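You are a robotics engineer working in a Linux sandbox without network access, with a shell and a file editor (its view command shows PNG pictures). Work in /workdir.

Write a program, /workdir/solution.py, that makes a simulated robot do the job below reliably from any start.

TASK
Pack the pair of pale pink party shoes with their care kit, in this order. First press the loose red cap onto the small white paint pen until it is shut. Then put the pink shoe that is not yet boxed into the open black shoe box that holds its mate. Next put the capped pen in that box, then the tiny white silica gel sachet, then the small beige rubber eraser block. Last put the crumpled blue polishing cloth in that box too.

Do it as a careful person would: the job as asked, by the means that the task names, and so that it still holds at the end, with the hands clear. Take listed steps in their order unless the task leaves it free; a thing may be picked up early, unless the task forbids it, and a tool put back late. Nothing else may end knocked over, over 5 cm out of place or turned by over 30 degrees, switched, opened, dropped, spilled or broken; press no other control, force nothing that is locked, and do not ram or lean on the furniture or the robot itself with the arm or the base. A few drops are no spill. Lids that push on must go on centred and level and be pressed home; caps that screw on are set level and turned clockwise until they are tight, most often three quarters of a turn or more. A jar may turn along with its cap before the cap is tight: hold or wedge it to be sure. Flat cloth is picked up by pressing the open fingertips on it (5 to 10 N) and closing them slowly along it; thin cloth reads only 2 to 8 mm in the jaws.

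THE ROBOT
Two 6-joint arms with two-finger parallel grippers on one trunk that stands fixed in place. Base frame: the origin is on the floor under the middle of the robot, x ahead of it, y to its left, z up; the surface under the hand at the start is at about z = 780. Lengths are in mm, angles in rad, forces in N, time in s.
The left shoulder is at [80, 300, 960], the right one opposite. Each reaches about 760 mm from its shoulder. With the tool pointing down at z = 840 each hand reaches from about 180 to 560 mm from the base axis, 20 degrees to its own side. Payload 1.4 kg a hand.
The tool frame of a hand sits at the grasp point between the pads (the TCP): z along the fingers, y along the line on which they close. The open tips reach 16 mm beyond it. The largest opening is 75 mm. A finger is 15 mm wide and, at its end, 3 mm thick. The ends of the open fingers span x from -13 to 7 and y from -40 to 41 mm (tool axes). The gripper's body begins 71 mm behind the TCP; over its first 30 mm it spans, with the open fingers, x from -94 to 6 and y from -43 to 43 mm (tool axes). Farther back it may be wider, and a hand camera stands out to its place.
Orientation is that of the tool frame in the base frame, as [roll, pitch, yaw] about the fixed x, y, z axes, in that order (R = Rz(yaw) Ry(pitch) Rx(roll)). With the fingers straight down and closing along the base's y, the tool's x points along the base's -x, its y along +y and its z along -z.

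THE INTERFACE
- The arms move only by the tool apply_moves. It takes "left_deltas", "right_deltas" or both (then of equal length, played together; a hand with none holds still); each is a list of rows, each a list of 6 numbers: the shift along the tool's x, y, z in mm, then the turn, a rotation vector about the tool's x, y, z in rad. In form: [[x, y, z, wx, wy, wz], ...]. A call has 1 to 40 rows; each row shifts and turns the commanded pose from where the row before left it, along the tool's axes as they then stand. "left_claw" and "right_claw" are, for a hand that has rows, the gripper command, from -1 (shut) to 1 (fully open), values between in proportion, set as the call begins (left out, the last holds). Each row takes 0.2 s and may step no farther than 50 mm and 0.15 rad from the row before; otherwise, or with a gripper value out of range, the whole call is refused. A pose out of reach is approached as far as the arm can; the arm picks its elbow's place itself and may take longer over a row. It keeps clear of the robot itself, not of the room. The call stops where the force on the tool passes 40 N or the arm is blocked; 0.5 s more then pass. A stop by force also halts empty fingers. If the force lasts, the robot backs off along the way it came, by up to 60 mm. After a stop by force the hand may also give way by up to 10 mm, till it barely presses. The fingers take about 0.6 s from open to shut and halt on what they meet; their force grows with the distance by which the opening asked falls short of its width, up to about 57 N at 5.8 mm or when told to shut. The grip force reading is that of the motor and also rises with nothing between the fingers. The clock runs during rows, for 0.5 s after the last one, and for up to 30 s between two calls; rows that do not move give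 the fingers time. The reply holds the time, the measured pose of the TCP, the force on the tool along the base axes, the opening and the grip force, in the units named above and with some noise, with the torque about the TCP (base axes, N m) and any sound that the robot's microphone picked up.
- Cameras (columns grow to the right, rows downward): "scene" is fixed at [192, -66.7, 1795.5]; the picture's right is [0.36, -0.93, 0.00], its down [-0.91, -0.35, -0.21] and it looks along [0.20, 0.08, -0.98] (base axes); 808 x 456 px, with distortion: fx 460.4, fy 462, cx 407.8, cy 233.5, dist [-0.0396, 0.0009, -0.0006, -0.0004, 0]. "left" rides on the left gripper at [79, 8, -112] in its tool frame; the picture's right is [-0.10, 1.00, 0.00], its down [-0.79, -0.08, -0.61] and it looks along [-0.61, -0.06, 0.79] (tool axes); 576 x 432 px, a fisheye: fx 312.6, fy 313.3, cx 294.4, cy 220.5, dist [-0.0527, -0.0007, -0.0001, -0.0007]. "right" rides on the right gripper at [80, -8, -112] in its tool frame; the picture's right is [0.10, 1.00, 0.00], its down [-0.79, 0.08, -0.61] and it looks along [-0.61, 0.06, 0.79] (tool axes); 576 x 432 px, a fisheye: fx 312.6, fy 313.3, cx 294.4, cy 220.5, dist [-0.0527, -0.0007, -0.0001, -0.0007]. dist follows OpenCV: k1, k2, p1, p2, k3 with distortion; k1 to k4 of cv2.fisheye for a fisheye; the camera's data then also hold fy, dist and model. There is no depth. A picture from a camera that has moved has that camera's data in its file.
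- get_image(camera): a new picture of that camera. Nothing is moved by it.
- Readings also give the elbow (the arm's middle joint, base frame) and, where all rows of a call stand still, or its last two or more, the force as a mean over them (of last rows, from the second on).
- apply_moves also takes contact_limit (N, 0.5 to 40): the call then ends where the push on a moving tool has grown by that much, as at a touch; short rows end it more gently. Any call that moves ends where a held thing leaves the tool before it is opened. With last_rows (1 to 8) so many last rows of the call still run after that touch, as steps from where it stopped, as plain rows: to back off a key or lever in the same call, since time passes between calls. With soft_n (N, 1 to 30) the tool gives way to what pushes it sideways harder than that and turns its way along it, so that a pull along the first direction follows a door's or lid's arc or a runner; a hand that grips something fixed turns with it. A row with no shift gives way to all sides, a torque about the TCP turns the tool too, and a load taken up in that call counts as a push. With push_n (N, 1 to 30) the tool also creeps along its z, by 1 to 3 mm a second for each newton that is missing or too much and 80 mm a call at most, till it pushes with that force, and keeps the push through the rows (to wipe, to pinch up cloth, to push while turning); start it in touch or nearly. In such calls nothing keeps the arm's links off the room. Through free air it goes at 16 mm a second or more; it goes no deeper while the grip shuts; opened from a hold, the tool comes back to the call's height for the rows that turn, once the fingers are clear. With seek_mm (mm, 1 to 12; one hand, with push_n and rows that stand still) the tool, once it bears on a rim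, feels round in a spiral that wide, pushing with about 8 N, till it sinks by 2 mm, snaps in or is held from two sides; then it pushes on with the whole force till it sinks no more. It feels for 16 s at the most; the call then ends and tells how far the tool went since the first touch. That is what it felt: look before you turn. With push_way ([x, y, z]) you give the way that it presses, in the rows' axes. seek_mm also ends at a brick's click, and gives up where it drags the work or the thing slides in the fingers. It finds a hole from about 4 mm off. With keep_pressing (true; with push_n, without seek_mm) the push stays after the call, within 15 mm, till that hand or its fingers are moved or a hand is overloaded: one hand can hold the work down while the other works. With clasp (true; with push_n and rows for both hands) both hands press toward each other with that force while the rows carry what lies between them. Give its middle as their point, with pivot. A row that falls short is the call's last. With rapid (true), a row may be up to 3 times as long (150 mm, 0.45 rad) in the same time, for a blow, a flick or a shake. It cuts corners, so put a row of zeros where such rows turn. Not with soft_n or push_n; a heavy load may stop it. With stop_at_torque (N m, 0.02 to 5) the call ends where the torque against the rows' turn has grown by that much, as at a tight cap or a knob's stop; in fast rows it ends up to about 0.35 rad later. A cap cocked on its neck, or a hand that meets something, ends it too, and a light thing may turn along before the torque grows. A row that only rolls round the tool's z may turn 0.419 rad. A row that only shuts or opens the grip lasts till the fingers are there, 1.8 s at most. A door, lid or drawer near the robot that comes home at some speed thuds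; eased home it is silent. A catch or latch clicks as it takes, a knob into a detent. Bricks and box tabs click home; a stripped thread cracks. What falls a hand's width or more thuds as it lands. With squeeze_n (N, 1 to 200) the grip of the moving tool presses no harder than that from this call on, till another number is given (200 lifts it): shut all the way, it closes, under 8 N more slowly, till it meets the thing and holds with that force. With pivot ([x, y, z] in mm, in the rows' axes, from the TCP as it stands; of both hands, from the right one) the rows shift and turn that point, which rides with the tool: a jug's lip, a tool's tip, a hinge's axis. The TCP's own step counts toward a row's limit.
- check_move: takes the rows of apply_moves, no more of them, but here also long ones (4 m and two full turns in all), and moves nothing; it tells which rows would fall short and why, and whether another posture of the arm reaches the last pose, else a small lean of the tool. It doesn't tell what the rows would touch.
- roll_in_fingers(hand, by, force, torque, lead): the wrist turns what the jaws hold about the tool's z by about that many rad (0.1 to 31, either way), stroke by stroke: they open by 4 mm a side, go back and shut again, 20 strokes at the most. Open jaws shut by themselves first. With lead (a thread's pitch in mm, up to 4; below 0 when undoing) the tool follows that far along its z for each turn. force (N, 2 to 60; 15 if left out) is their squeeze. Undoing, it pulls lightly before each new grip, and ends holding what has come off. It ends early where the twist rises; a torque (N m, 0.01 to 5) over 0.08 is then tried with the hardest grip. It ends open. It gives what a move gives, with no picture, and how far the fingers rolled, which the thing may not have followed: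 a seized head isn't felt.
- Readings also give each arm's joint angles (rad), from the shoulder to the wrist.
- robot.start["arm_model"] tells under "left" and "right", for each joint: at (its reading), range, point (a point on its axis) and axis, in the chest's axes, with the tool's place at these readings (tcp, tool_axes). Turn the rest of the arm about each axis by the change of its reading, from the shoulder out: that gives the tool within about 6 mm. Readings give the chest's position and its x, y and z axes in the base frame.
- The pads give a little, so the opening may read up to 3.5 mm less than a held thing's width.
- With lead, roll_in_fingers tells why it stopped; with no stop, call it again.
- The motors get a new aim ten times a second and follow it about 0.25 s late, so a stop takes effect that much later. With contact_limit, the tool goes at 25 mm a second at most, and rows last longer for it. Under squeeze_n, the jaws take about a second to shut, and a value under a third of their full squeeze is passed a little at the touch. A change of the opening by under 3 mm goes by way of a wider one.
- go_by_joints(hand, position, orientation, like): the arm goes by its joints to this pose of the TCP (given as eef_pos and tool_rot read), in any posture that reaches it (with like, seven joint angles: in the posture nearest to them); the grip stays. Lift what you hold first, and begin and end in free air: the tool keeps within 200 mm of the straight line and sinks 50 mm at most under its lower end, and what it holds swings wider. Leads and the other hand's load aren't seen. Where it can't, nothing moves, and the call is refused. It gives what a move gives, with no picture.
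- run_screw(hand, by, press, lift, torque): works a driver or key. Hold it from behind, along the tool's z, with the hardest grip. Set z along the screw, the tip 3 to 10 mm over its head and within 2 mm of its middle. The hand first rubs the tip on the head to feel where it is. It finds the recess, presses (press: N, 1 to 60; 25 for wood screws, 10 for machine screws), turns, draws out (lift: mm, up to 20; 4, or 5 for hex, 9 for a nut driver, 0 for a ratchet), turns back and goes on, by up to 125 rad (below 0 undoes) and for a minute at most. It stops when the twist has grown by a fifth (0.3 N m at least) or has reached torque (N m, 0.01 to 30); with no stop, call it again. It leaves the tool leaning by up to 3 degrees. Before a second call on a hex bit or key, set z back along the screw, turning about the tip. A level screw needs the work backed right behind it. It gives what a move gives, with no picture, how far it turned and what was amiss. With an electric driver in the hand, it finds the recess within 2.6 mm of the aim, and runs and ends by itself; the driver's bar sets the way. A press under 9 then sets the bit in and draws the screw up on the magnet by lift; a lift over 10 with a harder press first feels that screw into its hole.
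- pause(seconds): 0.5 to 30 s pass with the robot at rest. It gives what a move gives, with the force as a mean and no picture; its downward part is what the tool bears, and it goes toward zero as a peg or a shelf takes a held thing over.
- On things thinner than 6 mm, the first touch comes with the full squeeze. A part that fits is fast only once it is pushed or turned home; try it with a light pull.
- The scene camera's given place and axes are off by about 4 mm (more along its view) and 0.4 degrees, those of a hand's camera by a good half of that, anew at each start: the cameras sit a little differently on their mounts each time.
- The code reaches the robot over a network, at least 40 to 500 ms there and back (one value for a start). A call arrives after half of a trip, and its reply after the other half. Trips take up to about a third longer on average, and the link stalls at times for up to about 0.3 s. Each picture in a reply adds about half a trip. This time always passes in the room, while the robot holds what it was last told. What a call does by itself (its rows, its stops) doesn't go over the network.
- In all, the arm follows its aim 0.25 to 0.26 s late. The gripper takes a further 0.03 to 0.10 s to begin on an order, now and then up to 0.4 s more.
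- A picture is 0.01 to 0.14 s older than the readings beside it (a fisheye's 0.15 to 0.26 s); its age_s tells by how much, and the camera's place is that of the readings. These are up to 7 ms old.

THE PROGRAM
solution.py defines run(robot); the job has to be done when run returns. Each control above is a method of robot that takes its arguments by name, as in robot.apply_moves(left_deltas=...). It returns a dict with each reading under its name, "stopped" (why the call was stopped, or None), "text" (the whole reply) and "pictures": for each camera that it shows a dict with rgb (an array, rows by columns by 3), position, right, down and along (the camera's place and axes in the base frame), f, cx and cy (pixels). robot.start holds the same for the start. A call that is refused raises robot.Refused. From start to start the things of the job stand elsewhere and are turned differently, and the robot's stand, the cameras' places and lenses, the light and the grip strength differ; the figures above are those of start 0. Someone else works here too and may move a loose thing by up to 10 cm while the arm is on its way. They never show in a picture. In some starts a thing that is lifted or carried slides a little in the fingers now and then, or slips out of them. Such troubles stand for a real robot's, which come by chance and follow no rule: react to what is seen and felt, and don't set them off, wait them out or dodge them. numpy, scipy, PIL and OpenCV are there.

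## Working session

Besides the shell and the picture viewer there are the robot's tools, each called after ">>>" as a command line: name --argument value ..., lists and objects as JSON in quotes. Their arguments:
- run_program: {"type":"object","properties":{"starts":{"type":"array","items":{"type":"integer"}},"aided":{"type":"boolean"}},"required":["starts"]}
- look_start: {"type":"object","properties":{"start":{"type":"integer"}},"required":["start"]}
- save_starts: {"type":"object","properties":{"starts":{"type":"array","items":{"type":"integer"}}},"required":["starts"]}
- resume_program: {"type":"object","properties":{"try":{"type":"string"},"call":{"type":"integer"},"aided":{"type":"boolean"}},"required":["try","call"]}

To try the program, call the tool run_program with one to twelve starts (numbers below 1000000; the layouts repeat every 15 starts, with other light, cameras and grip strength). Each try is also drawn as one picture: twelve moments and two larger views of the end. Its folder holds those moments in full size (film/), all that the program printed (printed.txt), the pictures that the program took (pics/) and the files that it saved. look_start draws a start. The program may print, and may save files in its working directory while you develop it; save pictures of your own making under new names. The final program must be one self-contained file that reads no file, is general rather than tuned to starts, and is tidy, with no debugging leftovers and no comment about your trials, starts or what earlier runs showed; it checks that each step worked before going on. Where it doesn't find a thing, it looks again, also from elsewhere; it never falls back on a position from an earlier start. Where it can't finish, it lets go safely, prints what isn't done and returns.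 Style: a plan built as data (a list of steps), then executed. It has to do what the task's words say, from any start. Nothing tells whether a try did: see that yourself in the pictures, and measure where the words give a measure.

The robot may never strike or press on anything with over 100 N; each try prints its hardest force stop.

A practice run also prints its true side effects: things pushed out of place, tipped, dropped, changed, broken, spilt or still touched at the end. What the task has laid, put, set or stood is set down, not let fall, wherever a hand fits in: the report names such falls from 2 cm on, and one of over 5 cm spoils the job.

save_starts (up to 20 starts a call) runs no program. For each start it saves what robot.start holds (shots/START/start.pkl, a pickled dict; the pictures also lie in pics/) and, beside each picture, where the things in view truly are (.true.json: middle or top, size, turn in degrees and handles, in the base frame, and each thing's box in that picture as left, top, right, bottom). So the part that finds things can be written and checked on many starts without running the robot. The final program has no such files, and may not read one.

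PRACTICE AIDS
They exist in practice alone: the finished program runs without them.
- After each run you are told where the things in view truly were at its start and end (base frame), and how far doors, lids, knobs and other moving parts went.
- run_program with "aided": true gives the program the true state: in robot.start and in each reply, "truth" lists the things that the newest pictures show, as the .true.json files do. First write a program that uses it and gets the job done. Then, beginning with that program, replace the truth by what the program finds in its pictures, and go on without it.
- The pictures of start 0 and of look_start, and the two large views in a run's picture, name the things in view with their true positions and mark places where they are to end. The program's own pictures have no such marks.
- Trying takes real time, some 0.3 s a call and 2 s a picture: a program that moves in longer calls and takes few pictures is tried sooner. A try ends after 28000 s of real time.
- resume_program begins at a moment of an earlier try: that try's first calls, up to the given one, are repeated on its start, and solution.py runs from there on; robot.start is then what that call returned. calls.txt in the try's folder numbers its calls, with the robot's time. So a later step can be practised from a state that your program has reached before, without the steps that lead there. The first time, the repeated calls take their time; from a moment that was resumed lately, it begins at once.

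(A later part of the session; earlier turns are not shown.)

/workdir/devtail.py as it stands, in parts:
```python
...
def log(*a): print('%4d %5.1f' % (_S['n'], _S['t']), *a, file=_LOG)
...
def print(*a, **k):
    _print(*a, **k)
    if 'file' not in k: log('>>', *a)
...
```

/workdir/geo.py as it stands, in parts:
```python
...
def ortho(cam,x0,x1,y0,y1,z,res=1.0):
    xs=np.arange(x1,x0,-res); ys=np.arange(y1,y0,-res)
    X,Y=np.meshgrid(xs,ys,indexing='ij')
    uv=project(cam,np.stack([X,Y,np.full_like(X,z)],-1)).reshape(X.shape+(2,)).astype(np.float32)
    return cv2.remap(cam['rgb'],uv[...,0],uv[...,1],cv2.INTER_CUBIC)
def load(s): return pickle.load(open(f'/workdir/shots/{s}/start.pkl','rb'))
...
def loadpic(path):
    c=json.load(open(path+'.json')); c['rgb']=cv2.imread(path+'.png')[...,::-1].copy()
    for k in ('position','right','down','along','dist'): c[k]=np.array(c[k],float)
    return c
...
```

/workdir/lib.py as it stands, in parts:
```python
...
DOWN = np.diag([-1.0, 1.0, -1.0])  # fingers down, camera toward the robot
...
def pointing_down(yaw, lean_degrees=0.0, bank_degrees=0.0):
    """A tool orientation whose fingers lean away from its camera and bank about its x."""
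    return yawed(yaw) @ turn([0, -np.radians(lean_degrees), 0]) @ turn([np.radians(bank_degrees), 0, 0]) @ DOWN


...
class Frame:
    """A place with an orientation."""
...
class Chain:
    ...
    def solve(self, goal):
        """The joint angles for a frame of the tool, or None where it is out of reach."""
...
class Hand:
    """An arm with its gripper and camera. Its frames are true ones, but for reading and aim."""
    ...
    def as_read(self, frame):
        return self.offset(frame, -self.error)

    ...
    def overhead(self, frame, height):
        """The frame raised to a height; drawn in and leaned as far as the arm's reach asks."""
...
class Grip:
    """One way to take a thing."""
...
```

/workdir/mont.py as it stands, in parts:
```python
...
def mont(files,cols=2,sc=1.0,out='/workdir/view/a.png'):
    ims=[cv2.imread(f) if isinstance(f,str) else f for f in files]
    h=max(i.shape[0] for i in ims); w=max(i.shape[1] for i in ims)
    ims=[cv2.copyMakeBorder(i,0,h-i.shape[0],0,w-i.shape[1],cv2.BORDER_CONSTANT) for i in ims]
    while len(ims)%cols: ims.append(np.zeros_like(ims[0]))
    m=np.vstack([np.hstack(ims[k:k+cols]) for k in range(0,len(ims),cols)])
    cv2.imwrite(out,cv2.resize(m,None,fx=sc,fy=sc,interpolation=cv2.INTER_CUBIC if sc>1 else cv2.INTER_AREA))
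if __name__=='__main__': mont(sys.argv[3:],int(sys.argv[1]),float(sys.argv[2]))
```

```bash
cd /workdir; cat > lg.sh <<'EOF'
#!/bin/bash
# lg.sh run from to [grep -v pattern]
awk -v a=$2 -v b=$3 '$1+0>=a && $1+0<=b' runs/$1/log.txt | grep -v "${4:-set_fingers}" | sed -e 's/  */ /g' -e 's/\[ /[/g' -e 's/ \]/]/g' -e 's/Grip(turn=/G(/' -e 's/, cost=.*//' | cut -c1-${5:-170}
EOF
chmod +x lg.sh; ./lg.sh 017_start2 60 181
```

```text
 60 130.3 survey (472 -52 -2d s0.96) ['(466 -86 -9d s0.58)'] {'capped pen': '(408 149 -177d s0.96)', 'shoe': '(429 -216 -10d s0.62)', 'sachet': '(585 252 12d s0.81)', 'er
 60 130.3 >> Done: press the cap onto the pen
 60 130.3 choose_grip shoe right G(0, lean=10, width=(46, 69)
 62 139.1 place r [357.8 -201.4 943.3] lag [-0.7 -1.3 -1.7] [-0. 0.2 -0.] w 74.9
 63 139.1 confirm (429 -216 -10d s0.62) -> (426 -214 -12d s0.54)
 64 143.2 place r [355.7 -196.9 839.1] lag [-0.1 -1. -0.9] [-0. -0.1 -0.2] w 74.9
 65 145.6 T shoe [415 -220 837 -103 6] 
 67 148.5 T shoe [410 -221 862 -103 5] 
 67 148.5 move r [350.2 -199.7 865.8] lag [-5.6 -3.8 -9.2] [-0.8 1.7 -0.2] w 56.6
 68 151.4 T shoe [470 -221 968 -92 12] 
 69 151.4 calibrate r True [410. -215.5 981.4] [10.8 3.4 0.1] [1.8 -0.9 -3.3]
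 70 154.9 T shoe [456 -24 975 -97 6] 
 71 154.9 calibrate r True [396.8 -10.1 981.7] [13.5 -2.4 2.3] [3. -0.4 -2.8]
 72 158.3 T shoe [453 -21 929 -97 6] 
 72 158.3 place r [393.3 -7.6 936.1] lag [-4.2 -4.5 -10.9] [-1.2 1.5 0.] w 56.6
 73 160.1 T shoe [454 -20 908 -97 6] 
 73 160.1 move r [393.9 -5.7 914.8] lag [-3.6 -2.6 -7.2] [-1. 1.2 0.1] w 56.6
 74 161.6 T shoe [455 -19 892 -97 6] 
 74 161.6 move r [394.8 -5.8 897.9] lag [-2.7 -2.7 -4.1] [-0.6 0.9 0.1] w 56.6
 75 163.2 T shoe [455 -19 875 -97 7] 
 75 163.2 move r [395.1 -5.4 880.8] lag [-2.4 -2.3 -1.2] [-0.4 0.6 0.] w 56.6
 76 164.8 T shoe [456 -18 857 -94 6] 
 76 164.8 move r [394.9 -8.2 863.] lag [-2.6 -5.1 1.] [-0.9 0.6 -0.7] w 56.6
 77 166.3 T shoe [460 -19 844 -94 7] 
 77 166.3 move r [398. -7.8 848.7] lag [0.5 -4.7 6.7] [-0.6 -0.2 -0.8] w 56.6
 78 166.3 release shoe [470.1 -15. 790.2]
 79 168.4 T shoe [460 -16 843 -94 5] 
 79 168.4 T mate [451 -98 838 -95 0] 
 80 170.8 move r [398.1 -7.7 882.4] lag [0.6 -4.6 -9.5] [-0.8 0.6 -0.6] w 66.7
 83 176.2 survey (471 -49 -2d s0.83) ['(475 -8 -2d s0.60)', '(463 -89 -7d s0.56)'] {'capped pen': '(408 149 -177d s0.96)', 'shoe': None, 'sachet': '(585 252 12d s0.81)', 
 83 176.2 >> Done: put the shoe into the box
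 83 176.2 choose_grip capped pen left G(180, lean=14, width=(8, 15)
 85 185.3 place l [402.2 146.8 867.1] lag [1.1 -1.6 0.1] [0.1 -0.1 -0.] w 75.0
 86 185.3 confirm (408 149 -177d s0.96) -> (414 146 -177d s1.06)
 87 188.8 place l [408.7 145.4 827.2] lag [1.1 -0.6 0.2] [0.1 -0. 0.] w 75.0
 88 188.8 confirm (414 146 -177d s1.06) -> (415 145 -177d s1.05)
 89 192.1 place l [408.7 144.6 807.8] lag [0.4 -0.4 0.8] [0.1 -0.2 -0.1] w 39.0
 90 193.8 move l [412. 143.4 797.2] lag [3.7 -1.6 9.2] [-0.2 -0.7 0.] w 39.0
 92 197.3 T cap [354 142 787 92 89] 
 93 199.3 T pen [388 147 814 -92 88] 
 93 199.3 T cap [348 145 815 92 88] 
 93 199.3 move l [406.4 146.7 824.8] lag [-1.9 1.7 -7.2] [0.6 0.7 -0.1] w 11.0
 93 199.3 choose_spot [0. -3.1 53.2] [-100.4 14. 15.]
 94 203.2 T pen [405 118 941 -116 75] 
 94 203.2 T cap [366 117 951 88 75] 
 95 203.2 calibrate l True [422.7 118.9 946.6] [8.6 8.4 -4.] [3.5 -0.1 0.6]
 96 210.6 T pen [473 -37 930 166 88] 
 96 210.6 T cap [476 3 931 -7 88] 
 97 210.6 calibrate l False [473. -49.8 947.] [8.6 8.4 -4.] [3.5 -0.1 0.6]
 98 213.9 T pen [470 -40 885 162 88] 
 98 213.9 T cap [474 1 886 -8 88] 
 98 213.9 place l [470.9 -51.8 901.6] lag [0.4 0.6 -7.4] [0.7 0.5 0.1] w 11.0
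 99 216.9 T pen [469 -40 834 164 88] 
 99 216.9 T cap [473 1 835 -8 88] 
 99 216.9 place l [470.1 -52.3 851.] lag [-0.4 0.1 -0.3] [0.2 0.1 -0.1] w 11.0
 100 219.1 T pen [472 -42 818 166 89] 
 100 219.1 T shoe [461 -13 841 -95 2] 
 100 219.1 T cap [476 -2 818 -8 89] 
 100 219.1 move l [473.1 -54.8 833.6] lag [2.6 -2.4 9.3] [-0.6 -0.6 0.1] w 11.0
 101 219.1 release capped pen [477.3 -58.2 817.]
 102 221.2 T pen [468 -42 813 -12 94] 
 102 221.2 T cap [471 -1 809 5 94] 
 103 223.6 T pen [457 -41 809 -11 88] 
 103 223.6 T cap [465 -1 810 171 89] 
 103 223.6 move l [469.2 -50.2 864.] lag [-1.3 2.2 -12.2] [0.6 1. -0.1] w 21.1
 106 229.3 survey (471 -49 -2d s0.82) ['(463 -90 -6d s0.55)', '(477 -7 -2d s0.49)'] {'capped pen': None, 'shoe': None, 'sachet': '(585 252 11d s0.81)', 'eraser': '(572 14
 106 229.3 >> Done: put the pen into the box
 106 229.3 choose_grip sachet left G(0, lean=14, width=(15, 27)
 108 239.6 place l [583.6 252.2 864.8] lag [1.2 0.7 -2.2] [0.1 0.1 0.1] w 74.9
 109 239.6 confirm (585 252 11d s0.81) -> (589 257 12d s1.02)
 110 243.2 place l [588.3 256.1 829.8] lag [2.2 -0.6 2.8] [0.1 -0.4 0.3] w 74.9
 111 243.2 confirm (589 257 12d s1.02) -> (586 256 10d s1.01)
 112 246.4 place l [586. 256.2 808.] lag [2.4 0.4 1.] [0. -0.5 0.2] w 50.9
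 113 248.4 move l [586.6 255.5 796.6] lag [3. -0.3 11.6] [-0. -0.9 0.2] w 50.9
 114 250.7 T sachet [570 248 782 100 0] 
 116 253.8 T sachet [562 249 804 100 2] 
 116 253.8 move l [581.4 256.9 820.3] lag [-2.2 1.1 -11.7] [0.4 1.1 0.3] w 21.8
 116 253.8 choose_spot [97.1 3.1 43.6] [-100.4 38. 15.]
 117 258.3 T sachet [408 119 931 90 15] 
 118 258.3 calibrate l True [426.5 119.6 942.] [8.6 8.9 -4.5] [3.8 -0. 0.8]
 119 264.6 T sachet [558 -38 922 0 26] 
 120 264.6 calibrate l False [564.4 -42.1 949.6] [8.6 8.9 -4.5] [3.8 -0. 0.8]
 121 267.9 T sachet [565 -49 885 -1 26] 
 121 267.9 place l [570. -50.7 911.4] lag [2.1 -0.3 2.4] [0.1 -0.2 0.3] w 21.8
 122 271.1 T pen [457 -41 809 -11 91] 
 122 271.1 T shoe [458 -15 841 -90 4] 
 122 271.1 T sachet [566 -49 812 -1 26] 
 122 271.1 T cap [466 -2 807 168 91] 
 122 271.1 place l [569. -51.1 837.] lag [1.1 -0.7 -4.7] [0.2 0.2 0.] w 21.8
 123 273.2 T sachet [568 -50 798 -1 26] 
 123 273.2 move l [570.9 -52.1 822.5] lag [3. -1.7 7.8] [-0.3 -0.6 0.1] w 21.8
 124 273.2 release sachet [574. -58.8 807.7]
 125 275.4 T sachet [564 -50 797 -8 23] 
 126 277.8 T sachet [559 -51 796 -22 22] 
 126 277.8 move l [568.3 -49.8 856.3] lag [0.4 0.6 -9.9] [0.3 0.8 0.] w 31.7
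 129 285.5 survey (471 -49 -2d s0.83) ['(463 -90 -6d s0.55)', '(472 -8 2d s0.53)'] {'capped pen': None, 'shoe': None, 'sachet': None, 'eraser': '(572 146 0d s0.83)', 'clo
 129 285.5 >> Done: put the sachet into the box
 129 285.5 choose_grip eraser left G(0, lean=14, width=(34, 45)
 130 292.8 T eraser [572 197 788 172 0] 
 131 295.6 place l [571.9 145.8 864.2] lag [1.8 -0.5 -2.8] [0.1 0.1 -0.1] w 75.0
 132 295.6 confirm (572 146 0d s0.83) -> None
 132 295.6 >> put the eraser into the box: the eraser is not where it was seen
 135 300.3 move r [279.2 -401.6 1008.7] lag [-0.8 -1.6 -1.3] [-0. 0.2 -0.2] w 74.7
 137 303.4 move l [586.7 141.3 956.8] lag [31.9 -9.6 11.8] [-2.8 -8. -0.2] w 75.0
 138 305.1 !! go_by_joints stopped (left hand): the force on the tool passed its limit at 40 N (the readings are from after the stop); the commanded pose is now the measu
 139 309.2 !! apply_moves None ['stops so far: 1, the hardest at 40 N']
 140 309.2 survey (471 -49 -2d s0.83) ['(463 -90 -6d s0.55)', '(472 -8 2d s0.52)'] {'capped pen': None, 'shoe': None, 'sachet': None, 'eraser': '(586 204 -8d s0.84)', 'cl
 140 309.2 choose_grip eraser left G(0, lean=14, width=(34, 45)
 141 317.1 !! apply_moves None ['stops so far: 1, the hardest at 40 N']
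 142 319.7 !! apply_moves None ['stops so far: 1, the hardest at 40 N']
 142 319.7 place l [609.4 196. 833.5] lag [25.8 -7.9 -33.5] [-0.9 -2.1 -0.1] w 75.0
 143 319.7 confirm (586 204 -8d s0.84) -> (592 204 -9d s0.94)
 144 323.1 !! apply_moves None ['stops so far: 1, the hardest at 40 N']
 144 323.1 place l [617.4 195.1 798.3] lag [27.4 -9.2 -28.7] [-0.7 -2.4 -0.1] w 75.0
 145 323.1 confirm (592 204 -9d s0.94) -> (594 204 -7d s0.91)
 146 326.3 !! apply_moves None ['stops so far: 1, the hardest at 40 N']
 146 326.3 place l [621.5 194.5 797.1] lag [29.3 -9.4 -9.9] [-0.7 -3.2 -0.5] w 69.0
 147 327.8 !! apply_moves None ['stops so far: 1, the hardest at 40 N']
 147 327.8 move l [621.1 194.6 796.] lag [28.9 -9.3 2.] [-0.7 -3.2 -0.5] w 69.0
 148 330.5 !! apply_moves None ['stops so far: 1, the hardest at 40 N']
 149 331.6 !! apply_moves None ['stops so far: 1, the hardest at 40 N']
 149 331.6 >> put the eraser into the box: the eraser is not in the fingers, which read 0.0 mm
 150 333.7 !! apply_moves None ['stops so far: 1, the hardest at 40 N']
 151 335.2 !! apply_moves None ['stops so far: 1, the hardest at 40 N']
 152 336.4 !! apply_moves None ['stops so far: 1, the hardest at 40 N']
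 152 336.4 move r [279.5 -401.3 1008.8] lag [-0.5 -1.3 -1.2] [0.2 0. -0.2] w 74.7
 153 337.3 !! go_by_joints None ['stops so far: 1, the hardest at 40 N']
 154 340.5 T eraser [564 198 788 172 0] 
 154 340.5 !! apply_moves None ['stops so far: 1, the hardest at 40 N']
 154 340.5 move l [590.1 202.4 896.9] lag [21.5 -5.8 -48.1] [-0.5 -0.5 -0.1] w 12.0
 155 341.5 !! go_by_joints None ['stops so far: 1, the hardest at 40 N']
 156 345.2 !! apply_moves None ['stops so far: 1, the hardest at 40 N']
 157 345.2 survey (471 -49 -2d s0.83) ['(463 -90 -6d s0.55)', '(472 -8 2d s0.52)'] {'capped pen': None, 'shoe': None, 'sachet': None, 'eraser': '(577 205 -8d s0.83)', 'cl
 157 345.2 >> FAILED: put the eraser into the box
 157 345.2 choose_grip cloth right G(0, lean=37, width=(0.8, 45)
 158 352.3 !! apply_moves None ['stops so far: 1, the hardest at 40 N']
 159 354.9 !! apply_moves None ['stops so far: 1, the hardest at 40 N']
 159 354.9 place r [693.8 -230.5 865.8] lag [-1. -0.5 -0.6] [-0.1 0.1 0.1] w 74.7
 161 358.5 !! apply_moves None ['stops so far: 1, the hardest at 40 N']
 161 358.5 place r [695.1 -229.5 811.1] lag [0.3 0.5 4.7] [-0.2 -0.2 0.] w 69.0
 162 360.4 !! apply_moves None ['stops so far: 1, the hardest at 40 N']
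 162 360.4 move r [698.5 -229.4 806.6] lag [3.7 0.6 24.2] [0.1 -0.8 0.2] w 69.0
 162 360.4 >> put the cloth into the box: the fingers met something above the cloth
 163 362.0 !! apply_moves None ['stops so far: 1, the hardest at 40 N']
 164 363.6 !! apply_moves None ['stops so far: 1, the hardest at 40 N']
 165 366.7 !! apply_moves None ['stops so far: 1, the hardest at 40 N']
 165 366.7 move r [689.5 -229.1 958.8] lag [2.7 1.8 13.8] [0.4 -1.9 0.1] w 74.9
 166 367.7 !! go_by_joints None ['stops so far: 1, the hardest at 40 N']
 167 371.9 !! apply_moves None ['stops so far: 1, the hardest at 40 N']
 168 373.0 !! apply_moves None ['stops so far: 1, the hardest at 40 N']
 168 373.0 move l [281.2 400.5 1008.9] lag [1.2 0.5 -1.1] [-0.1 0.2 0.] w 24.0
 169 374.0 !! go_by_joints None ['stops so far: 1, the hardest at 40 N']
 170 374.0 survey (471 -49 -2d s0.83) ['(463 -90 -6d s0.54)', '(472 -8 2d s0.53)'] {'capped pen': None, 'shoe': None, 'sachet': None, 'eraser': '(577 205 -8d s0.83)', 'cl
 170 374.0 choose_grip cloth right G(-15, lean=37, width=(0.8, 45)
 171 380.9 !! apply_moves None ['stops so far: 1, the hardest at 40 N']
 172 383.4 !! apply_moves None ['stops so far: 1, the hardest at 40 N']
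 172 383.4 place r [695. -227.2 868.7] lag [-0. 0.9 2.3] [-0.1 -0.1 -0.1] w 74.9
 173 383.4 >> put the cloth into the box: the cloth is not where it was seen
 174 385.4 !! apply_moves None ['stops so far: 1, the hardest at 40 N']
 175 386.9 !! apply_moves None ['stops so far: 1, the hardest at 40 N']
 176 389.1 !! apply_moves None ['stops so far: 1, the hardest at 40 N']
 176 389.1 move r [680.8 -229.2 951.5] lag [1.7 0.7 6.5] [0.3 -1.1 0.] w 74.9
 177 390.0 !! go_by_joints None ['stops so far: 1, the hardest at 40 N']
 178 394.4 !! apply_moves None ['stops so far: 1, the hardest at 40 N']
 179 395.5 !! apply_moves None ['stops so far: 1, the hardest at 40 N']
 179 395.5 move l [280.5 400.1 1009.] lag [0.5 0.1 -1.] [-0.3 0.2 -0.1] w 36.0
 180 396.5 !! go_by_joints None ['stops so far: 1, the hardest at 40 N']
 181 396.5 survey (471 -49 -2d s0.83) ['(463 -90 -6d s0.54)', '(472 -8 2d s0.53)'] {'capped pen': None, 'shoe': None, 'sachet': None, 'eraser': '(577 206 -8d s0.83)', 'cl
 181 396.5 >> FAILED: put the cloth into the box
```

View /workdir/runs/017_start2/film.png

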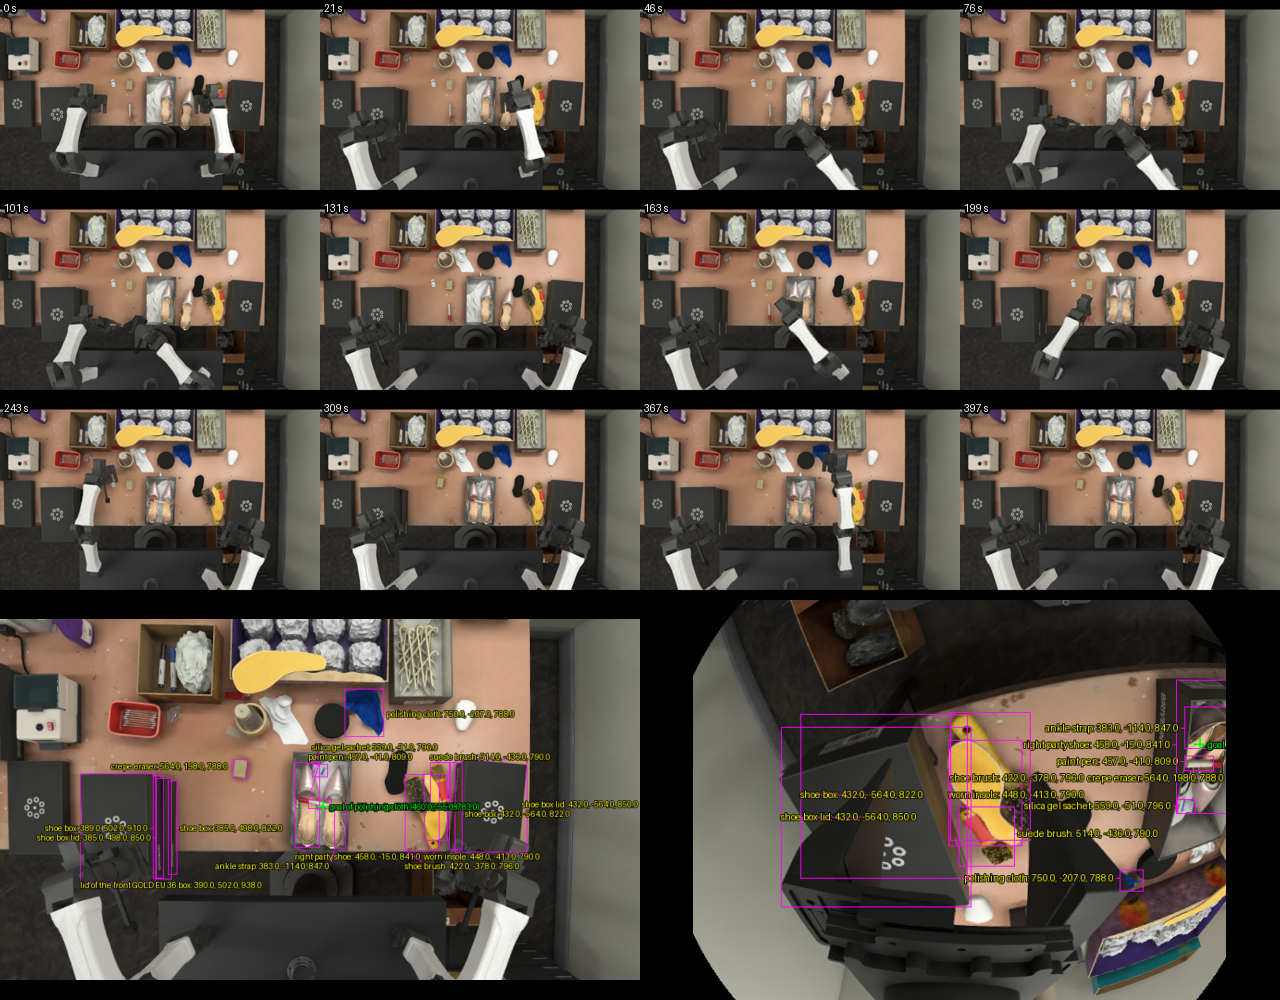

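```bash
cd /workdir; cat > t9.py <<'EOF'
from lib import *; from geo import load
np.set_printoptions(precision=2,suppress=True,linewidth=200)
class R: start=load(2)
h=Hand(R,'left',dict(R.start)); h.error=np.r_[8.6,8.9,-4.5,np.radians([3.8,0,.8])]
print(h.chain.low,h.chain.high, R.start['arm_model']['left']['range'])
for z in (864,885,905,925,945):
    f=Frame(np.array([570,146,z]),pointing_down(0,14)); print(z,h.chain.solve(h.as_read(f)))
f=h.overhead(Frame(np.array([570,146,867]),pointing_down(0,14)),945); print(f.position,Rotation.from_matrix(f.rotation@DOWN.T).as_euler('ZYX',degrees=True),h.chain.solve(h.as_read(f)))
print(h.chain.points)
EOF
python3 t9.py; sed -i "s/ex = \[l for l in r\['text'\].split('\\\\n') if l and not l.startswith(('left', 'right', 'chest', 't:', 'truth'))\]/ex = [l for l in r['text'].split('\\\\n') if l and not l.startswith(('left', 'right', 'chest', 't:', 'truth', 'stops so'))]/" devtail.py; grep -n "stops so" devtail.py; grep "^ 138" runs/017_start2/log.txt
```

```text
[-2.58 -1.54  0.3  -1.54  0.03 -2.06] [3.02 2.06 3.05 1.54 3.11 2.06] [[-2.58309, 3.01942], [-1.53589, 2.05949], [0.0, 0.0], [0.03491, 3.05433], [-1.53589, 1.53589], [0.03491, 3.10669], [-2.05949, 2.05949]]
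864 [0.31 1.01 0.75 1.08 1.64 0.32]
885 [0.31 1.03 0.63 1.18 1.64 0.32]
905 [0.31 1.08 0.45 1.31 1.64 0.32]
925 None
945 None
[554.68 150.63 945.  ] [  0. -14.   0.] [0.31 1.05 0.36 1.44 1.65 0.32]
[[  60.   300.   919. ]
 [  80.   299.9  959.9]
 [ 198.7  299.2 1195.7]
 [ 441.1  297.8 1126.2]
 [ 481.3  297.6 1052.5]
 [ 442.1  297.9 1016.9]]
20:            ex = [l for l in r['text'].split('\n') if l and not l.startswith(('left', 'right', 'chest', 't:', 'truth', 'stops so'))]
 138 305.1    !! go_by_joints stopped (left hand): the force on the tool passed its limit at 40 N (the readings are from after the stop); the commanded pose is now the measured one ['stops so far: 1, the hardest at 40 N', 'stopped (left hand): the force on the tool passed its limit at 40 N (the readings are from after the stop); the commanded pose is now the measured one']
```

```bash
cd /workdir; for s in 4 5 6 7; do echo == $s; grep -h "survey\|>>\|!!" runs/017_start$s/log.txt | sed -e "s/{.*//" -e 's/  */ /g' | cut -c1-130; done
```

```text
== 4
 9 14.8 survey (402 -52 -2d s1.05) ['(394 -86 -10d s0.52)'] 
 62 132.8 !! apply_moves None ['heard: snap']
 74 161.7 survey (402 -52 -2d s1.05) ['(393 -86 -10d s0.52)'] 
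 74 161.7 >> Done: press the cap onto the pen
 97 209.5 survey (401 -51 -3d s0.88) ['(391 -3 -1d s0.55)', '(393 -88 -11d s0.48)'] 
 97 209.5 >> put the shoe into the box: the shoe in the box is not seen
 104 219.9 survey (401 -51 -3d s0.88) ['(391 -3 -0d s0.55)', '(393 -87 -11d s0.50)'] 
 104 219.9 >> put the shoe into the box: the shoe in the box is not seen
 104 219.9 >> FAILED: put the shoe into the box
 127 278.1 survey (402 -51 -3d s0.87) ['(389 -5 1d s0.54)', '(394 -88 -11d s0.50)'] 
 127 278.1 >> Done: put the pen into the box
 150 334.5 survey (402 -51 -3d s0.87) ['(389 -5 1d s0.53)', '(393 -88 -10d s0.49)'] 
 150 334.5 >> Done: put the sachet into the box
 173 390.5 survey (402 -51 -3d s0.88) ['(389 -5 1d s0.52)', '(393 -88 -11d s0.49)'] 
 173 390.5 >> Done: put the eraser into the box
 194 439.4 survey (402 -51 -3d s0.87) ['(387 -5 3d s0.53)', '(393 -88 -11d s0.48)'] 
 194 439.4 >> Done: put the cloth into the box
== 5
 9 14.7 survey (413 -19 -1d s0.97) ['(404 -51 -9d s0.63)'] 
 52 117.7 !! apply_moves None ['heard: snap']
 64 148.7 survey (413 -19 -1d s0.97) ['(405 -51 -9d s0.63)'] 
 64 148.7 >> Done: press the cap onto the pen
 88 200.1 survey (414 -17 -1d s0.83) ['(402 21 -179d s0.70)', '(406 -53 -8d s0.62)'] 
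 88 200.1 >> put the shoe into the box: the shoe in the box is not seen
 95 211.3 survey (414 -17 -1d s0.83) ['(402 21 -179d s0.69)', '(406 -53 -8d s0.62)'] 
 95 211.3 >> put the shoe into the box: the shoe in the box is not seen
 95 211.3 >> FAILED: put the shoe into the box
 118 269.0 survey (414 -17 -1d s0.82) ['(403 20 180d s0.60)', '(406 -53 -8d s0.58)'] 
 118 269.0 >> Done: put the pen into the box
 141 335.0 survey (414 -16 -1d s0.83) ['(407 -54 -8d s0.59)', '(405 18 179d s0.59)'] 
 141 335.0 >> Done: put the sachet into the box
 164 390.8 survey (414 -16 -1d s0.84) ['(403 18 179d s0.60)', '(407 -54 -8d s0.60)'] 
 167 401.1 >> put the eraser into the box: the eraser is not where it was seen
 175 415.8 survey (414 -17 -1d s0.84) ['(404 19 179d s0.61)', '(406 -54 -8d s0.59)'] 
 178 426.2 >> put the eraser into the box: the eraser is not where it was seen
 178 426.2 >> FAILED: put the eraser into the box
 199 480.3 survey (414 -17 -1d s0.86) ['(404 20 -179d s0.57)', '(404 -53 -8d s0.51)'] 
 199 480.3 >> Done: put the cloth into the box
== 6
 9 14.6 survey (402 -60 -2d s1.03) ['(398 -98 -7d s0.55)'] 
 54 111.1 !! apply_moves None ['heard: snap']
 66 141.3 survey (402 -60 -2d s1.03) ['(397 -97 -8d s0.55)'] 
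 66 141.3 >> Done: press the cap onto the pen
 90 191.8 survey (402 -60 -2d s0.91) ['(401 -31 180d s0.63)', '(396 -104 -4d s0.54)'] 
 90 191.8 >> put the shoe into the box: the shoe in the box is not seen
 97 203.4 survey (402 -61 -2d s0.91) ['(402 -31 -180d s0.63)', '(397 -104 -3d s0.54)'] 
 97 203.4 >> put the shoe into the box: the shoe in the box is not seen
 97 203.4 >> FAILED: put the shoe into the box
 120 258.8 survey (402 -61 -2d s0.91) ['(439 -37 166d s0.50)', '(396 -105 -3d s0.49)'] 
 120 258.8 >> Done: put the pen into the box
 125 272.1 >> put the sachet into the box: the sachet is not where it was seen
 133 285.9 survey (402 -61 -2d s0.90) ['(438 -36 166d s0.50)', '(394 -105 -3d s0.48)'] 
 150 331.4 >> put the sachet into the box: the sachet met something high in the box
 157 344.5 survey (403 -61 -2d s0.91) ['(401 -37 176d s0.50)', '(395 -107 -3d s0.48)'] 
 157 344.5 >> FAILED: put the sachet into the box
 165 363.6 survey (403 -61 -2d s0.91) ['(401 -37 176d s0.50)', '(395 -107 -3d s0.48)'] 
 188 420.6 survey (403 -61 -2d s0.90) ['(401 -36 176d s0.48)', '(395 -109 -1d s0.45)'] 
 188 420.6 >> Done: put the eraser into the box
 209 473.0 survey (402 -61 -2d s0.90) ['(439 -38 167d s0.43)', '(355 -108 7d s0.32)'] 
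 209 473.0 >> Done: put the cloth into the box
== 7
 9 13.8 survey (411 -58 -2d s1.10) ['(406 -95 -8d s0.55)'] 
 46 99.7 !! apply_moves None ['heard: snap']
 58 127.7 survey (411 -58 -2d s1.10) ['(408 -96 -7d s0.57)'] 
 58 127.7 >> Done: press the cap onto the pen
 82 180.7 survey (410 -58 -2d s0.98) ['(404 -26 180d s0.61)', '(406 -100 -6d s0.55)'] 
 82 180.7 >> put the shoe into the box: the shoe in the box is not seen
 89 190.9 survey (410 -58 -2d s0.98) ['(404 -27 180d s0.60)', '(407 -100 -5d s0.54)'] 
 89 190.9 >> put the shoe into the box: the shoe in the box is not seen
 89 190.9 >> FAILED: put the shoe into the box
 112 243.3 survey (410 -58 -2d s0.97) ['(401 -38 174d s0.44)', '(409 -100 -6d s0.43)'] 
 112 243.3 >> Done: put the pen into the box
 135 294.5 survey (410 -57 -1d s0.98) ['(443 -40 164d s0.47)', '(410 -102 -7d s0.45)'] 
 135 294.5 >> Done: put the sachet into the box
 158 346.4 survey (410 -58 -2d s0.99) ['(411 -102 -8d s0.52)', '(410 -35 178d s0.42)'] 
 158 346.4 >> Done: put the eraser into the box
 179 397.7 survey (411 -58 -2d s0.98) ['(412 -104 -7d s0.43)', '(411 -35 178d s0.38)'] 
 182 406.8 >> put the cloth into the box: the cloth is not where it was seen
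 190 418.7 survey (411 -58 -2d s0.99) ['(412 -104 -7d s0.43)', '(444 -31 167d s0.39)'] 
 193 428.1 >> put the cloth into the box: the cloth is not where it was seen
 193 428.1 >> FAILED: put the cloth into the box
```

```bash
cd /workdir; for s in 4 5 6 7; do echo == $s; grep -h "survey" runs/017_start$s/log.txt | sed -e "s/survey.*{/{/" -e 's/  */ /g' -e "s/'//g" | cut -c1-200 | tail -n +2; done
```

```text
== 4
 74 161.7 {capped pen: (334 150 -177d s0.93), shoe: (372 -218 -5d s0.57), sachet: (506 291 165d s0.76), eraser: (480 174 -4d s0.81), cloth: (663 -215 0d s1.00)}
 97 209.5 {capped pen: (334 150 -177d s0.93), shoe: (272 14 164d s0.54), sachet: (506 291 165d s0.76), eraser: (480 174 -4d s0.81), cloth: (663 -215 0d s1.00)}
 104 219.9 {capped pen: (334 150 -177d s0.92), shoe: (268 12 166d s0.55), sachet: (506 291 165d s0.76), eraser: (481 173 176d s0.82), cloth: (660 -218 0d s1.00)}
 127 278.1 {capped pen: None, shoe: (268 9 165d s0.56), sachet: (506 291 165d s0.76), eraser: (480 174 -4d s0.81), cloth: (660 -218 0d s1.00)}
 150 334.5 {capped pen: None, shoe: (268 9 165d s0.54), sachet: None, eraser: (481 173 175d s0.81), cloth: (663 -215 0d s1.00)}
 173 390.5 {capped pen: None, shoe: (268 9 165d s0.53), sachet: None, eraser: None, cloth: (663 -215 0d s1.00)}
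 194 439.4 {capped pen: None, shoe: (269 9 165d s0.54), sachet: None, eraser: None, cloth: None}
== 5
 64 148.7 {capped pen: (345 176 -177d s0.91), shoe: (349 -202 -178d s0.70), sachet: (573 314 88d s0.76), eraser: (449 179 54d s0.72), cloth: (660 -188 0d s1.00)}
 88 200.1 {capped pen: (345 176 -177d s0.90), shoe: (657 147 -39d s0.47), sachet: (573 314 88d s0.76), eraser: (449 179 54d s0.73), cloth: (660 -188 0d s1.00)}
 95 211.3 {capped pen: (345 176 -177d s0.90), shoe: (659 146 -40d s0.47), sachet: (573 314 89d s0.76), eraser: (449 179 54d s0.72), cloth: (660 -188 0d s1.00)}
 118 269.0 {capped pen: None, shoe: (659 147 -40d s0.47), sachet: (573 314 88d s0.76), eraser: (449 179 54d s0.73), cloth: (660 -188 0d s1.00)}
 141 335.0 {capped pen: None, shoe: (659 146 -40d s0.47), sachet: None, eraser: (449 179 55d s0.72), cloth: (660 -188 0d s1.00)}
 164 390.8 {capped pen: None, shoe: (660 146 -39d s0.47), sachet: None, eraser: (468 -359 44d s0.55), cloth: (660 -188 0d s1.00)}
 175 415.8 {capped pen: None, shoe: (659 146 -39d s0.45), sachet: None, eraser: (469 -359 45d s0.55), cloth: (660 -188 0d s1.00)}
 199 480.3 {capped pen: None, shoe: (657 148 -39d s0.47), sachet: None, eraser: (468 -359 45d s0.55), cloth: None}
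== 6
 66 141.3 {capped pen: (335 137 -178d s0.94), shoe: (392 -251 177d s0.66), sachet: (322 198 -175d s0.80), eraser: (372 80 160d s0.80), cloth: (663 -221 0d s1.00)}
 90 191.8 {capped pen: (335 137 -178d s0.94), shoe: (653 104 -41d s0.46), sachet: (322 198 -176d s0.80), eraser: (372 80 160d s0.80), cloth: (663 -221 0d s1.00)}
 97 203.4 {capped pen: (335 137 -178d s0.94), shoe: (653 103 -41d s0.45), sachet: (322 198 -175d s0.80), eraser: (371 80 158d s0.78), cloth: (660 -221 0d s1.00)}
 120 258.8 {capped pen: None, shoe: (654 102 -41d s0.46), sachet: (322 198 -175d s0.80), eraser: (372 80 160d s0.79), cloth: (663 -221 0d s1.00)}
 133 285.9 {capped pen: None, shoe: (654 103 -41d s0.46), sachet: (324 147 170d s0.80), eraser: (372 80 160d s0.79), cloth: (660 -221 0d s1.00)}
 157 344.5 {capped pen: None, shoe: (654 103 -41d s0.45), eraser: (372 80 160d s0.79), cloth: (660 -221 0d s1.00)}
 165 363.6 {capped pen: None, shoe: (653 103 -41d s0.45), sachet: (321 146 168d s0.80), eraser: (372 80 160d s0.79), cloth: (663 -221 0d s1.00)}
 188 420.6 {capped pen: None, shoe: (655 101 -41d s0.46), sachet: (321 146 168d s0.79), eraser: None, cloth: (663 -221 0d s1.00)}
 209 473.0 {capped pen: None, shoe: (653 103 -41d s0.45), sachet: (321 146 168d s0.80), eraser: None, cloth: None}
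== 7
 58 127.7 {capped pen: (345 136 -177d s0.97), shoe: (371 -232 171d s0.67), sachet: (384 185 43d s0.80), eraser: (479 100 -20d s0.78), cloth: (660 -227 0d s1.00)}
 82 180.7 {capped pen: (345 136 -177d s0.97), shoe: (615 88 -94d s0.39), sachet: (384 185 42d s0.80), eraser: (480 100 159d s0.76), cloth: (660 -227 0d s1.00)}
 89 190.9 {capped pen: (345 136 -177d s0.97), shoe: (614 92 -93d s0.40), sachet: (384 185 43d s0.80), eraser: (480 99 162d s0.78), cloth: (660 -227 0d s1.00)}
 112 243.3 {capped pen: None, shoe: (616 88 -94d s0.40), sachet: (384 185 43d s0.80), eraser: (480 100 159d s0.76), cloth: (660 -227 0d s1.00)}
 135 294.5 {capped pen: None, shoe: (615 90 -93d s0.40), sachet: None, eraser: (479 100 -22d s0.76), cloth: (660 -227 0d s1.00)}
 158 346.4 {capped pen: None, shoe: (615 92 -93d s0.40), sachet: None, eraser: None, cloth: (660 -227 0d s1.00)}
 179 397.7 {capped pen: None, shoe: (614 88 -92d s0.39), sachet: None, eraser: None, cloth: (450 -152 0d s1.00)}
 190 418.7 {capped pen: None, shoe: (616 91 -94d s0.39), sachet: None, eraser: None, cloth: (450 -152 0d s1.00)}
```

```bash
cd /workdir; ./lg.sh 017_start6 66 209 "set_fingers\|survey\|place l\|place r" 120
```

```text
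 66 141.3 >> Done: press the cap onto the pen
 66 141.3 choose_grip shoe right G(180, lean=28, width=(46, 69)
 69 151.2 confirm (392 -251 177d s0.66) -> (404 -246 180d s0.67)
 70 153.9 move r [474.2 -247.2 946.7] lag [-1.6 1.9 1.7] [-0.2 -0.6 -0.3] w 74.7
 72 160.0 T shoe [400 -243 836 88 4] 
 74 163.1 T shoe [395 -245 861 89 7] 
 74 163.1 move r [470.4 -249.8 862.7] lag [-5.4 -0.7 -12.3] [-0.4 1.9 -0.] w 56.7
 75 166.3 T shoe [285 -219 1019 91 27] 
 76 166.3 calibrate r True [348.2 -225.3 980.2] [-11.8 -7.3 0.2] [1.5 -2.1 -1.5]
 77 170.0 T shoe [405 -29 974 88 7] 
 78 170.0 calibrate r False [477.3 -31. 980.5] [-11.8 -7.3 0.2] [1.5 -2.1 -1.5]
 79 173.5 T shoe [405 -28 933 88 7] 
 80 175.3 T shoe [405 -28 909 88 8] 
 80 175.3 move r [478.4 -30.5 914.5] lag [-0.4 -0.6 -7.8] [-0.8 1.1 -0.1] w 56.7
 81 177.0 T shoe [405 -28 889 88 7] 
 81 177.0 move r [477.6 -30.3 895.] lag [-1.2 -0.4 -7.3] [-0.7 1. 0.] w 56.7
 82 178.6 T shoe [405 -28 874 88 7] 
 82 178.6 T mate [401 -99 838 -94 0] 
 82 178.6 move r [478.1 -30.1 880.2] lag [-0.7 -0.2 -2.1] [-0.3 0.7 -0.] w 56.7
 83 180.3 T shoe [405 -27 857 87 7] 
 83 180.3 move r [477.8 -29.6 863.8] lag [-1. 0.3 1.5] [0.1 0.3 0.3] w 56.7
 84 181.9 T shoe [406 -25 848 87 6] 
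 84 181.9 move r [479.4 -27.8 853.1] lag [0.6 2.1 10.8] [0.7 -0.3 0.2] w 56.7
 85 181.9 release shoe [408.7 -21.8 793.5]
 86 184.2 T shoe [410 -29 845 88 4] 
 87 186.6 move r [477.7 -29.9 880.2] lag [-1.1 -0. -10.7] [-0.4 1.1 0.3] w 66.8
 90 191.8 >> put the shoe into the box: the shoe in the box is not seen
 93 199.9 move r [281.2 -400.2 1009.5] lag [1.2 -0.2 -0.5] [-0.1 -0.2 -0.1] w 74.7
 95 202.3 move l [260.2 390.5 1009.9] lag [2. 0.5 -0.1] [-0. 0.1 0.1] w 33.0
 97 203.4 >> put the shoe into the box: the shoe in the box is not seen
 97 203.4 >> FAILED: put the shoe into the box
 97 203.4 choose_grip capped pen left G(180, lean=14, width=(8, 15)
 100 214.3 confirm (335 137 -178d s0.94) -> (336 138 -179d s1.07)
 102 217.9 confirm (336 138 -179d s1.07) -> (337 138 -178d s1.07)
 104 223.2 move l [332.9 135.3 796.3] lag [2.1 -2.2 8.4] [-0.2 -0.7 -0.1] w 39.0
 107 229.2 T pen [335 142 816 -93 88] 
 107 229.2 T cap [294 140 818 92 88] 
 107 229.2 move l [328.2 139.4 826.6] lag [-2.6 1.9 -5.3] [0.7 0.7 -0.2] w 10.9
 107 229.2 choose_spot [-0. 15.4 56.3] [-76.5 14. 0.]
 108 232.9 T pen [356 108 931 -119 75] 
 108 232.9 T cap [317 107 942 91 75] 
 109 232.9 calibrate l True [350.7 105.9 946.] [-11.2 -13.9 1.7] [-5.7 0.2 -0.3]
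 110 239.3 T pen [390 -24 936 -165 90] 
 110 239.3 T cap [378 15 936 15 90] 
 111 239.3 calibrate l True [381.1 -23.9 948.3] [-15.7 -13.1 1.9] [-6. 1.5 -0.7]
 112 242.9 T pen [400 -36 890 -174 86] 
 112 242.9 T cap [390 3 893 14 86] 
 113 246.0 T pen [409 -43 836 -174 86] 
 113 246.0 T cap [398 -4 839 14 86] 
 114 248.2 T pen [411 -46 822 -172 87] 
 114 248.2 T shoe [410 -35 844 88 7] 
 114 248.2 T cap [401 -7 824 14 87] 
 114 248.2 move l [403.7 -46.8 835.8] lag [1.2 -1.6 8.6] [-0.4 -0.7 0.1] w 10.9
 115 248.2 release capped pen [405. -50.9 819.5]
 116 250.6 T pen [409 -47 820 180 88] 
 116 250.6 T cap [406 -7 821 3 88] 
 117 253.0 T pen [403 -48 816 148 83] 
 117 253.0 T cap [405 -7 820 -5 83] 
 117 253.0 move l [400.3 -43.3 867.4] lag [-2.2 1.9 -11.7] [0.9 1.1 -0.3] w 21.0
 120 258.8 >> Done: put the pen into the box
 120 258.8 choose_grip sachet left G(180, lean=14, width=(15, 27)
 123 268.5 confirm (322 198 -175d s0.80) -> (312 194 -175d s0.90)
 124 272.1 T sachet [330 150 781 79 0] 
 125 272.1 confirm (312 194 -175d s0.90) -> None
 125 272.1 >> put the sachet into the box: the sachet is not where it was seen
 128 277.3 move r [279.3 -399.8 1009.4] lag [-0.7 0.2 -0.6] [-0.1 -0.2 -0.2] w 74.7
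 130 281.1 move l [307.3 194.7 939.6] lag [-2. 1. -5.4] [0.1 1.1 -0.2] w 74.5
 133 285.9 choose_grip sachet left G(180, lean=14, width=(15, 27)
 136 297.1 confirm (324 147 170d s0.80) -> (317 146 169d s0.87)
 138 300.8 confirm (317 146 169d s0.87) -> (316 147 169d s0.88)
 140 306.3 move l [314.4 145.8 797.3] lag [1. -1.7 12.4] [-0. -0.5 0.] w 50.5
 141 308.7 T sachet [329 143 782 78 0] 
 143 312.0 T sachet [322 149 812 78 2] 
 143 312.0 move l [310. 146.9 827.6] lag [-3.4 -0.6 -4.3] [0.1 0.7 0.1] w 21.8
 143 312.0 choose_spot [-103.2 34. 29.5] [-76.5 14. -15.]
 144 315.9 T sachet [360 109 926 89 14] 
 145 315.9 calibrate l True [355.3 106.1 945.7] [-12.2 -14.3 1.2] [-5.9 0. -0.5]
 146 322.3 T sachet [303 -21 928 10 15] 
 147 322.3 calibrate l True [299.3 -19.1 947.6] [-14.7 -13.5 1.1] [-5.5 0.9 -0.5]
 148 325.8 T sachet [302 -24 889 9 14] 
 149 329.2 T pen [403 -49 815 131 82] 
 149 329.2 T shoe [406 -38 844 89 8] 
 149 329.2 T sachet [302 -29 819 9 14] 
 150 331.4 T pen [403 -46 817 140 86] 
 150 331.4 T shoe [404 -33 845 92 6] 
 150 331.4 T sachet [302 -31 815 9 15] 
 150 331.4 T mate [402 -102 838 -94 0] 
 150 331.4 T cap [402 -6 819 -1 86] 
 150 331.4 move l [298.8 -28.3 833.3] lag [-1.3 -5.9 32.8] [-2. -0.1 0.4] w 21.8
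 150 331.4 >> put the sachet into the box: the sachet met something high in the box
 151 333.1 T pen [403 -46 817 144 86] 
 152 334.3 move r [279.6 -399.5 1009.9] lag [-0.4 0.5 -0.1] [0.1 -0.3 -0.1] w 74.7
 154 338.4 T pen [402 -49 813 144 84] 
 154 338.4 T shoe [408 -37 841 87 7] 
 154 338.4 T sachet [301 -24 916 10 16] 
 154 338.4 T cap [405 -8 817 -6 84] 
 154 338.4 move l [298.6 -22.4 936.4] lag [-1.5 0. -8.6] [0.3 1.4 -0.] w 21.8
 156 344.5 T sachet [291 418 992 112 14] 
 157 344.5 >> FAILED: put the sachet into the box
 158 351.4 T sachet [328 148 807 78 1] 
 159 353.4 T sachet [328 148 784 78 1] 
 159 353.4 move l [314.9 144.9 798.1] lag [1.5 -2.7 4.2] [-0.4 -0.2 -0.1] w 21.8
 160 353.4 release sachet [316.1 144.6 780.8]
 161 355.8 T sachet [327 149 781 79 0] 
 162 358.2 move l [311.4 148.5 837.2] lag [-2. 0.9 -4.8] [0.2 0.9 -0.] w 31.6
 165 363.6 choose_grip eraser left G(270, lean=6, width=(50, 61)
 168 374.0 confirm (372 80 160d s0.79) -> (365 78 160d s0.86)
 170 377.6 confirm (365 78 160d s0.86) -> (365 81 163d s0.65)
 172 382.6 move l [367.5 76.7 799.2] lag [2.7 -3.2 5.7] [-0.3 -0.6 0.1] w 75.0
 175 388.1 T eraser [375 86 813 161 2] 
 175 388.1 move l [362.2 79.9 824.3] lag [-2.6 0. -7.2] [0.5 0.9 0.1] w 55.6
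 175 388.1 choose_spot [-85. 27.8 66.8] [-91.4 6. 0.]
 176 393.5 T eraser [364 108 931 88 7] 
 177 393.5 calibrate l True [356.3 104.2 945.8] [-11. -14.3 0.5] [-5.7 0.4 -0.6]
 178 400.3 T eraser [322 -33 932 -3 2] 
 179 400.3 calibrate l True [316.7 -29.9 947.] [-15.3 -15.1 0.2] [-5.7 1.6 -0.9]
 180 403.7 T eraser [323 -35 893 -4 3] 
 181 406.8 T pen [402 -49 813 154 85] 
 181 406.8 T eraser [325 -39 862 -4 2] 
 182 409.0 T pen [402 -48 813 165 87] 
 182 409.0 T shoe [408 -35 841 87 4] 
 182 409.0 T eraser [324 -48 854 -4 3] 
 182 409.0 T mate [401 -104 840 -93 3] 
 182 409.0 T cap [405 -7 815 -6 87] 
 182 409.0 move l [319. -43.6 866.5] lag [-0.1 -13.6 28.7] [-4.3 0.1 0.1] w 55.6
 183 409.0 release eraser [319. -48. 847.6]
 184 411.4 T pen [402 -48 814 174 90] 
 184 411.4 T eraser [319 -63 816 -8 85] 
 184 411.4 T cap [405 -7 814 -6 90] 
 185 414.4 T pen [402 -49 812 164 87] 
 185 414.4 T eraser [326 -62 811 -16 70] 
 185 414.4 T mate [401 -103 838 -92 0] 
 185 414.4 T cap [406 -9 815 -7 86] 
 185 414.4 move l [319.3 -31.2 909.7] lag [0.2 -1.2 -1.3] [-0.4 0.6 -0.2] w 65.5
 188 420.6 >> Done: put the eraser into the box
 188 420.6 choose_grip cloth right G(15, lean=37, width=(0.8, 45)
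 193 436.4 move r [659.3 -222. 804.2] lag [3.3 0.8 21.8] [0. -1. 0.] w 68.5
 194 439.0 T cloth [703 -206 790 0 0] ([[753, -136, 789], [703, -132, 802], [620, -237, 786], [754, -233, 796]], 811.0)
 195 440.8 T cloth [698 -202 791 0 0] ([[739, -230, 800], [747, -137, 797], [691, -136, 793], [626, -236, 793]], 805.0)
 196 442.8 T cloth [687 -208 796 0 0] ([[731, -234, 802], [734, -142, 789], [678, -142, 792], [615, -242, 805]], 816.0)
 196 442.8 move r [650.7 -220.6 814.] lag [-5.3 2.2 -17.4] [0.1 1.7 0.3] w 3.1
 196 442.8 choose_spot [-15.1 -13. 77.1] [-55.1 37. 0.]
 197 447.4 T cloth [342 -226 998 0 0] ([[365, -181, 933], [350, -160, 984], [290, -239, 1054], [367, -267, 975]], 1054.0
 198 447.4 calibrate r True [321.4 -230.5 1027.8] [-12.6 -7.7 0.4] [1.4 -2. -1.6]
 199 452.6 T cloth [380 -111 1007 0 0] ([[443, -111, 959], [434, -74, 1002], [328, -60, 1021], [372, -163, 997]], 1036.0
 200 452.6 calibrate r True [352.4 -96.1 1033.] [-13.6 -6.7 0.7] [2. -0.7 -2.]
 201 457.2 T cloth [413 -90 883 0 0] ([[468, -94, 827], [465, -53, 867], [364, -37, 900], [404, -143, 879]], 912.0)
 202 460.1 T cloth [416 -93 854 0 0] ([[490, -112, 824], [480, -69, 858], [361, -40, 869], [402, -141, 840]], 881.0)
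 203 462.3 T cloth [417 -93 838 0 0] ([[481, -74, 857], [364, -37, 847], [396, -132, 815], [489, -130, 842]], 859.0)
 203 462.3 move r [388.3 -71.8 854.4] lag [0.7 1.4 6.3] [0.4 -0.3 0.1] w 3.1
 204 462.3 release cloth [390.5 -74.5 830.2]
 205 464.8 T cloth [412 -95 831 0 0] ([[489, -124, 842], [475, -68, 851], [361, -47, 830], [399, -139, 809]], 852.0)
 206 467.2 T cloth [413 -86 826 0 0] ([[489, -122, 841], [477, -67, 853], [369, -28, 827], [398, -139, 810]], 854.0)
 206 467.2 move r [385.8 -74.9 890.4] lag [-1.8 -1.7 -7.8] [-0.6 0.7 0.] w 38.1
 209 473.0 >> Done: put the cloth into the box
```

```bash
cd /workdir; cat > boxes.py <<'EOF'
import sys,glob; from geo import *; from mont import mont
def crop(f,x=411,y=-57,res=.9,z=825):
    c=loadpic(f[:-4]); return ortho(c,x-165,x+175,y-115,y+115,z,res)[...,::-1].copy()
if __name__=='__main__':
    ims=[]; n=int(sys.argv[1])
    for r in sys.argv[2:]:
        s=int(r.split('start')[1])%15; x=461 if s==2 else 411; y=-7 if s in(0,5,9) else -57
        fs=sorted(glob.glob(f'runs/{r}/pics/*_scene.png'))[-n:]
        for f in fs:
            im=crop(f,x,y); cv2.putText(im,r[4:]+' '+f.split('/')[-1][:3],(3,14),0,.5,(0,255,255),1); ims.append(im)
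    mont(ims,min(len(ims),6) if n==1 else n)
EOF
python3 boxes.py 1 017_start2 017_start4 017_start5 017_start6 017_start7; cp view/a.png view/b.png; python3 -c "
import cv2; i=cv2.imread('view/b.png'); cv2.imwrite('view/b.png',cv2.resize(i,None,fx=1.25,fy=1.25))"; ls runs/017_start6/pics/*png | sed 's/.*\///' | tr '\n' ' '
```

```text
000_left.png 000_right.png 000_scene.png 011_scene.png 014_right.png 018_right.png 021_right.png 030_left.png 034_left.png 037_left.png 051_left.png 052_right.png 054_left.png 056_right.png 058_left.png 059_right.png 062_left.png 063_right.png 065_left.png 067_right.png 080_left.png 083_left.png 086_scene.png 090_right.png 098_right.png 101_right.png 109_right.png 112_right.png 115_scene.png 123_scene.png 126_left.png 129_left.png 137_left.png 140_left.png 144_left.png 148_left.png 150_scene.png 153_left.png 155_left.png 164_scene.png 167_left.png 169_left.png 177_left.png 180_left.png 191_scene.png 194_left.png 197_left.png 200_scene.png 203_left.png 205_left.png 213_left.png 215_left.png 220_left.png 223_left.png 225_scene.png 228_right.png 236_right.png 238_right.png 242_right.png 245_right.png 248_scene.png 
```

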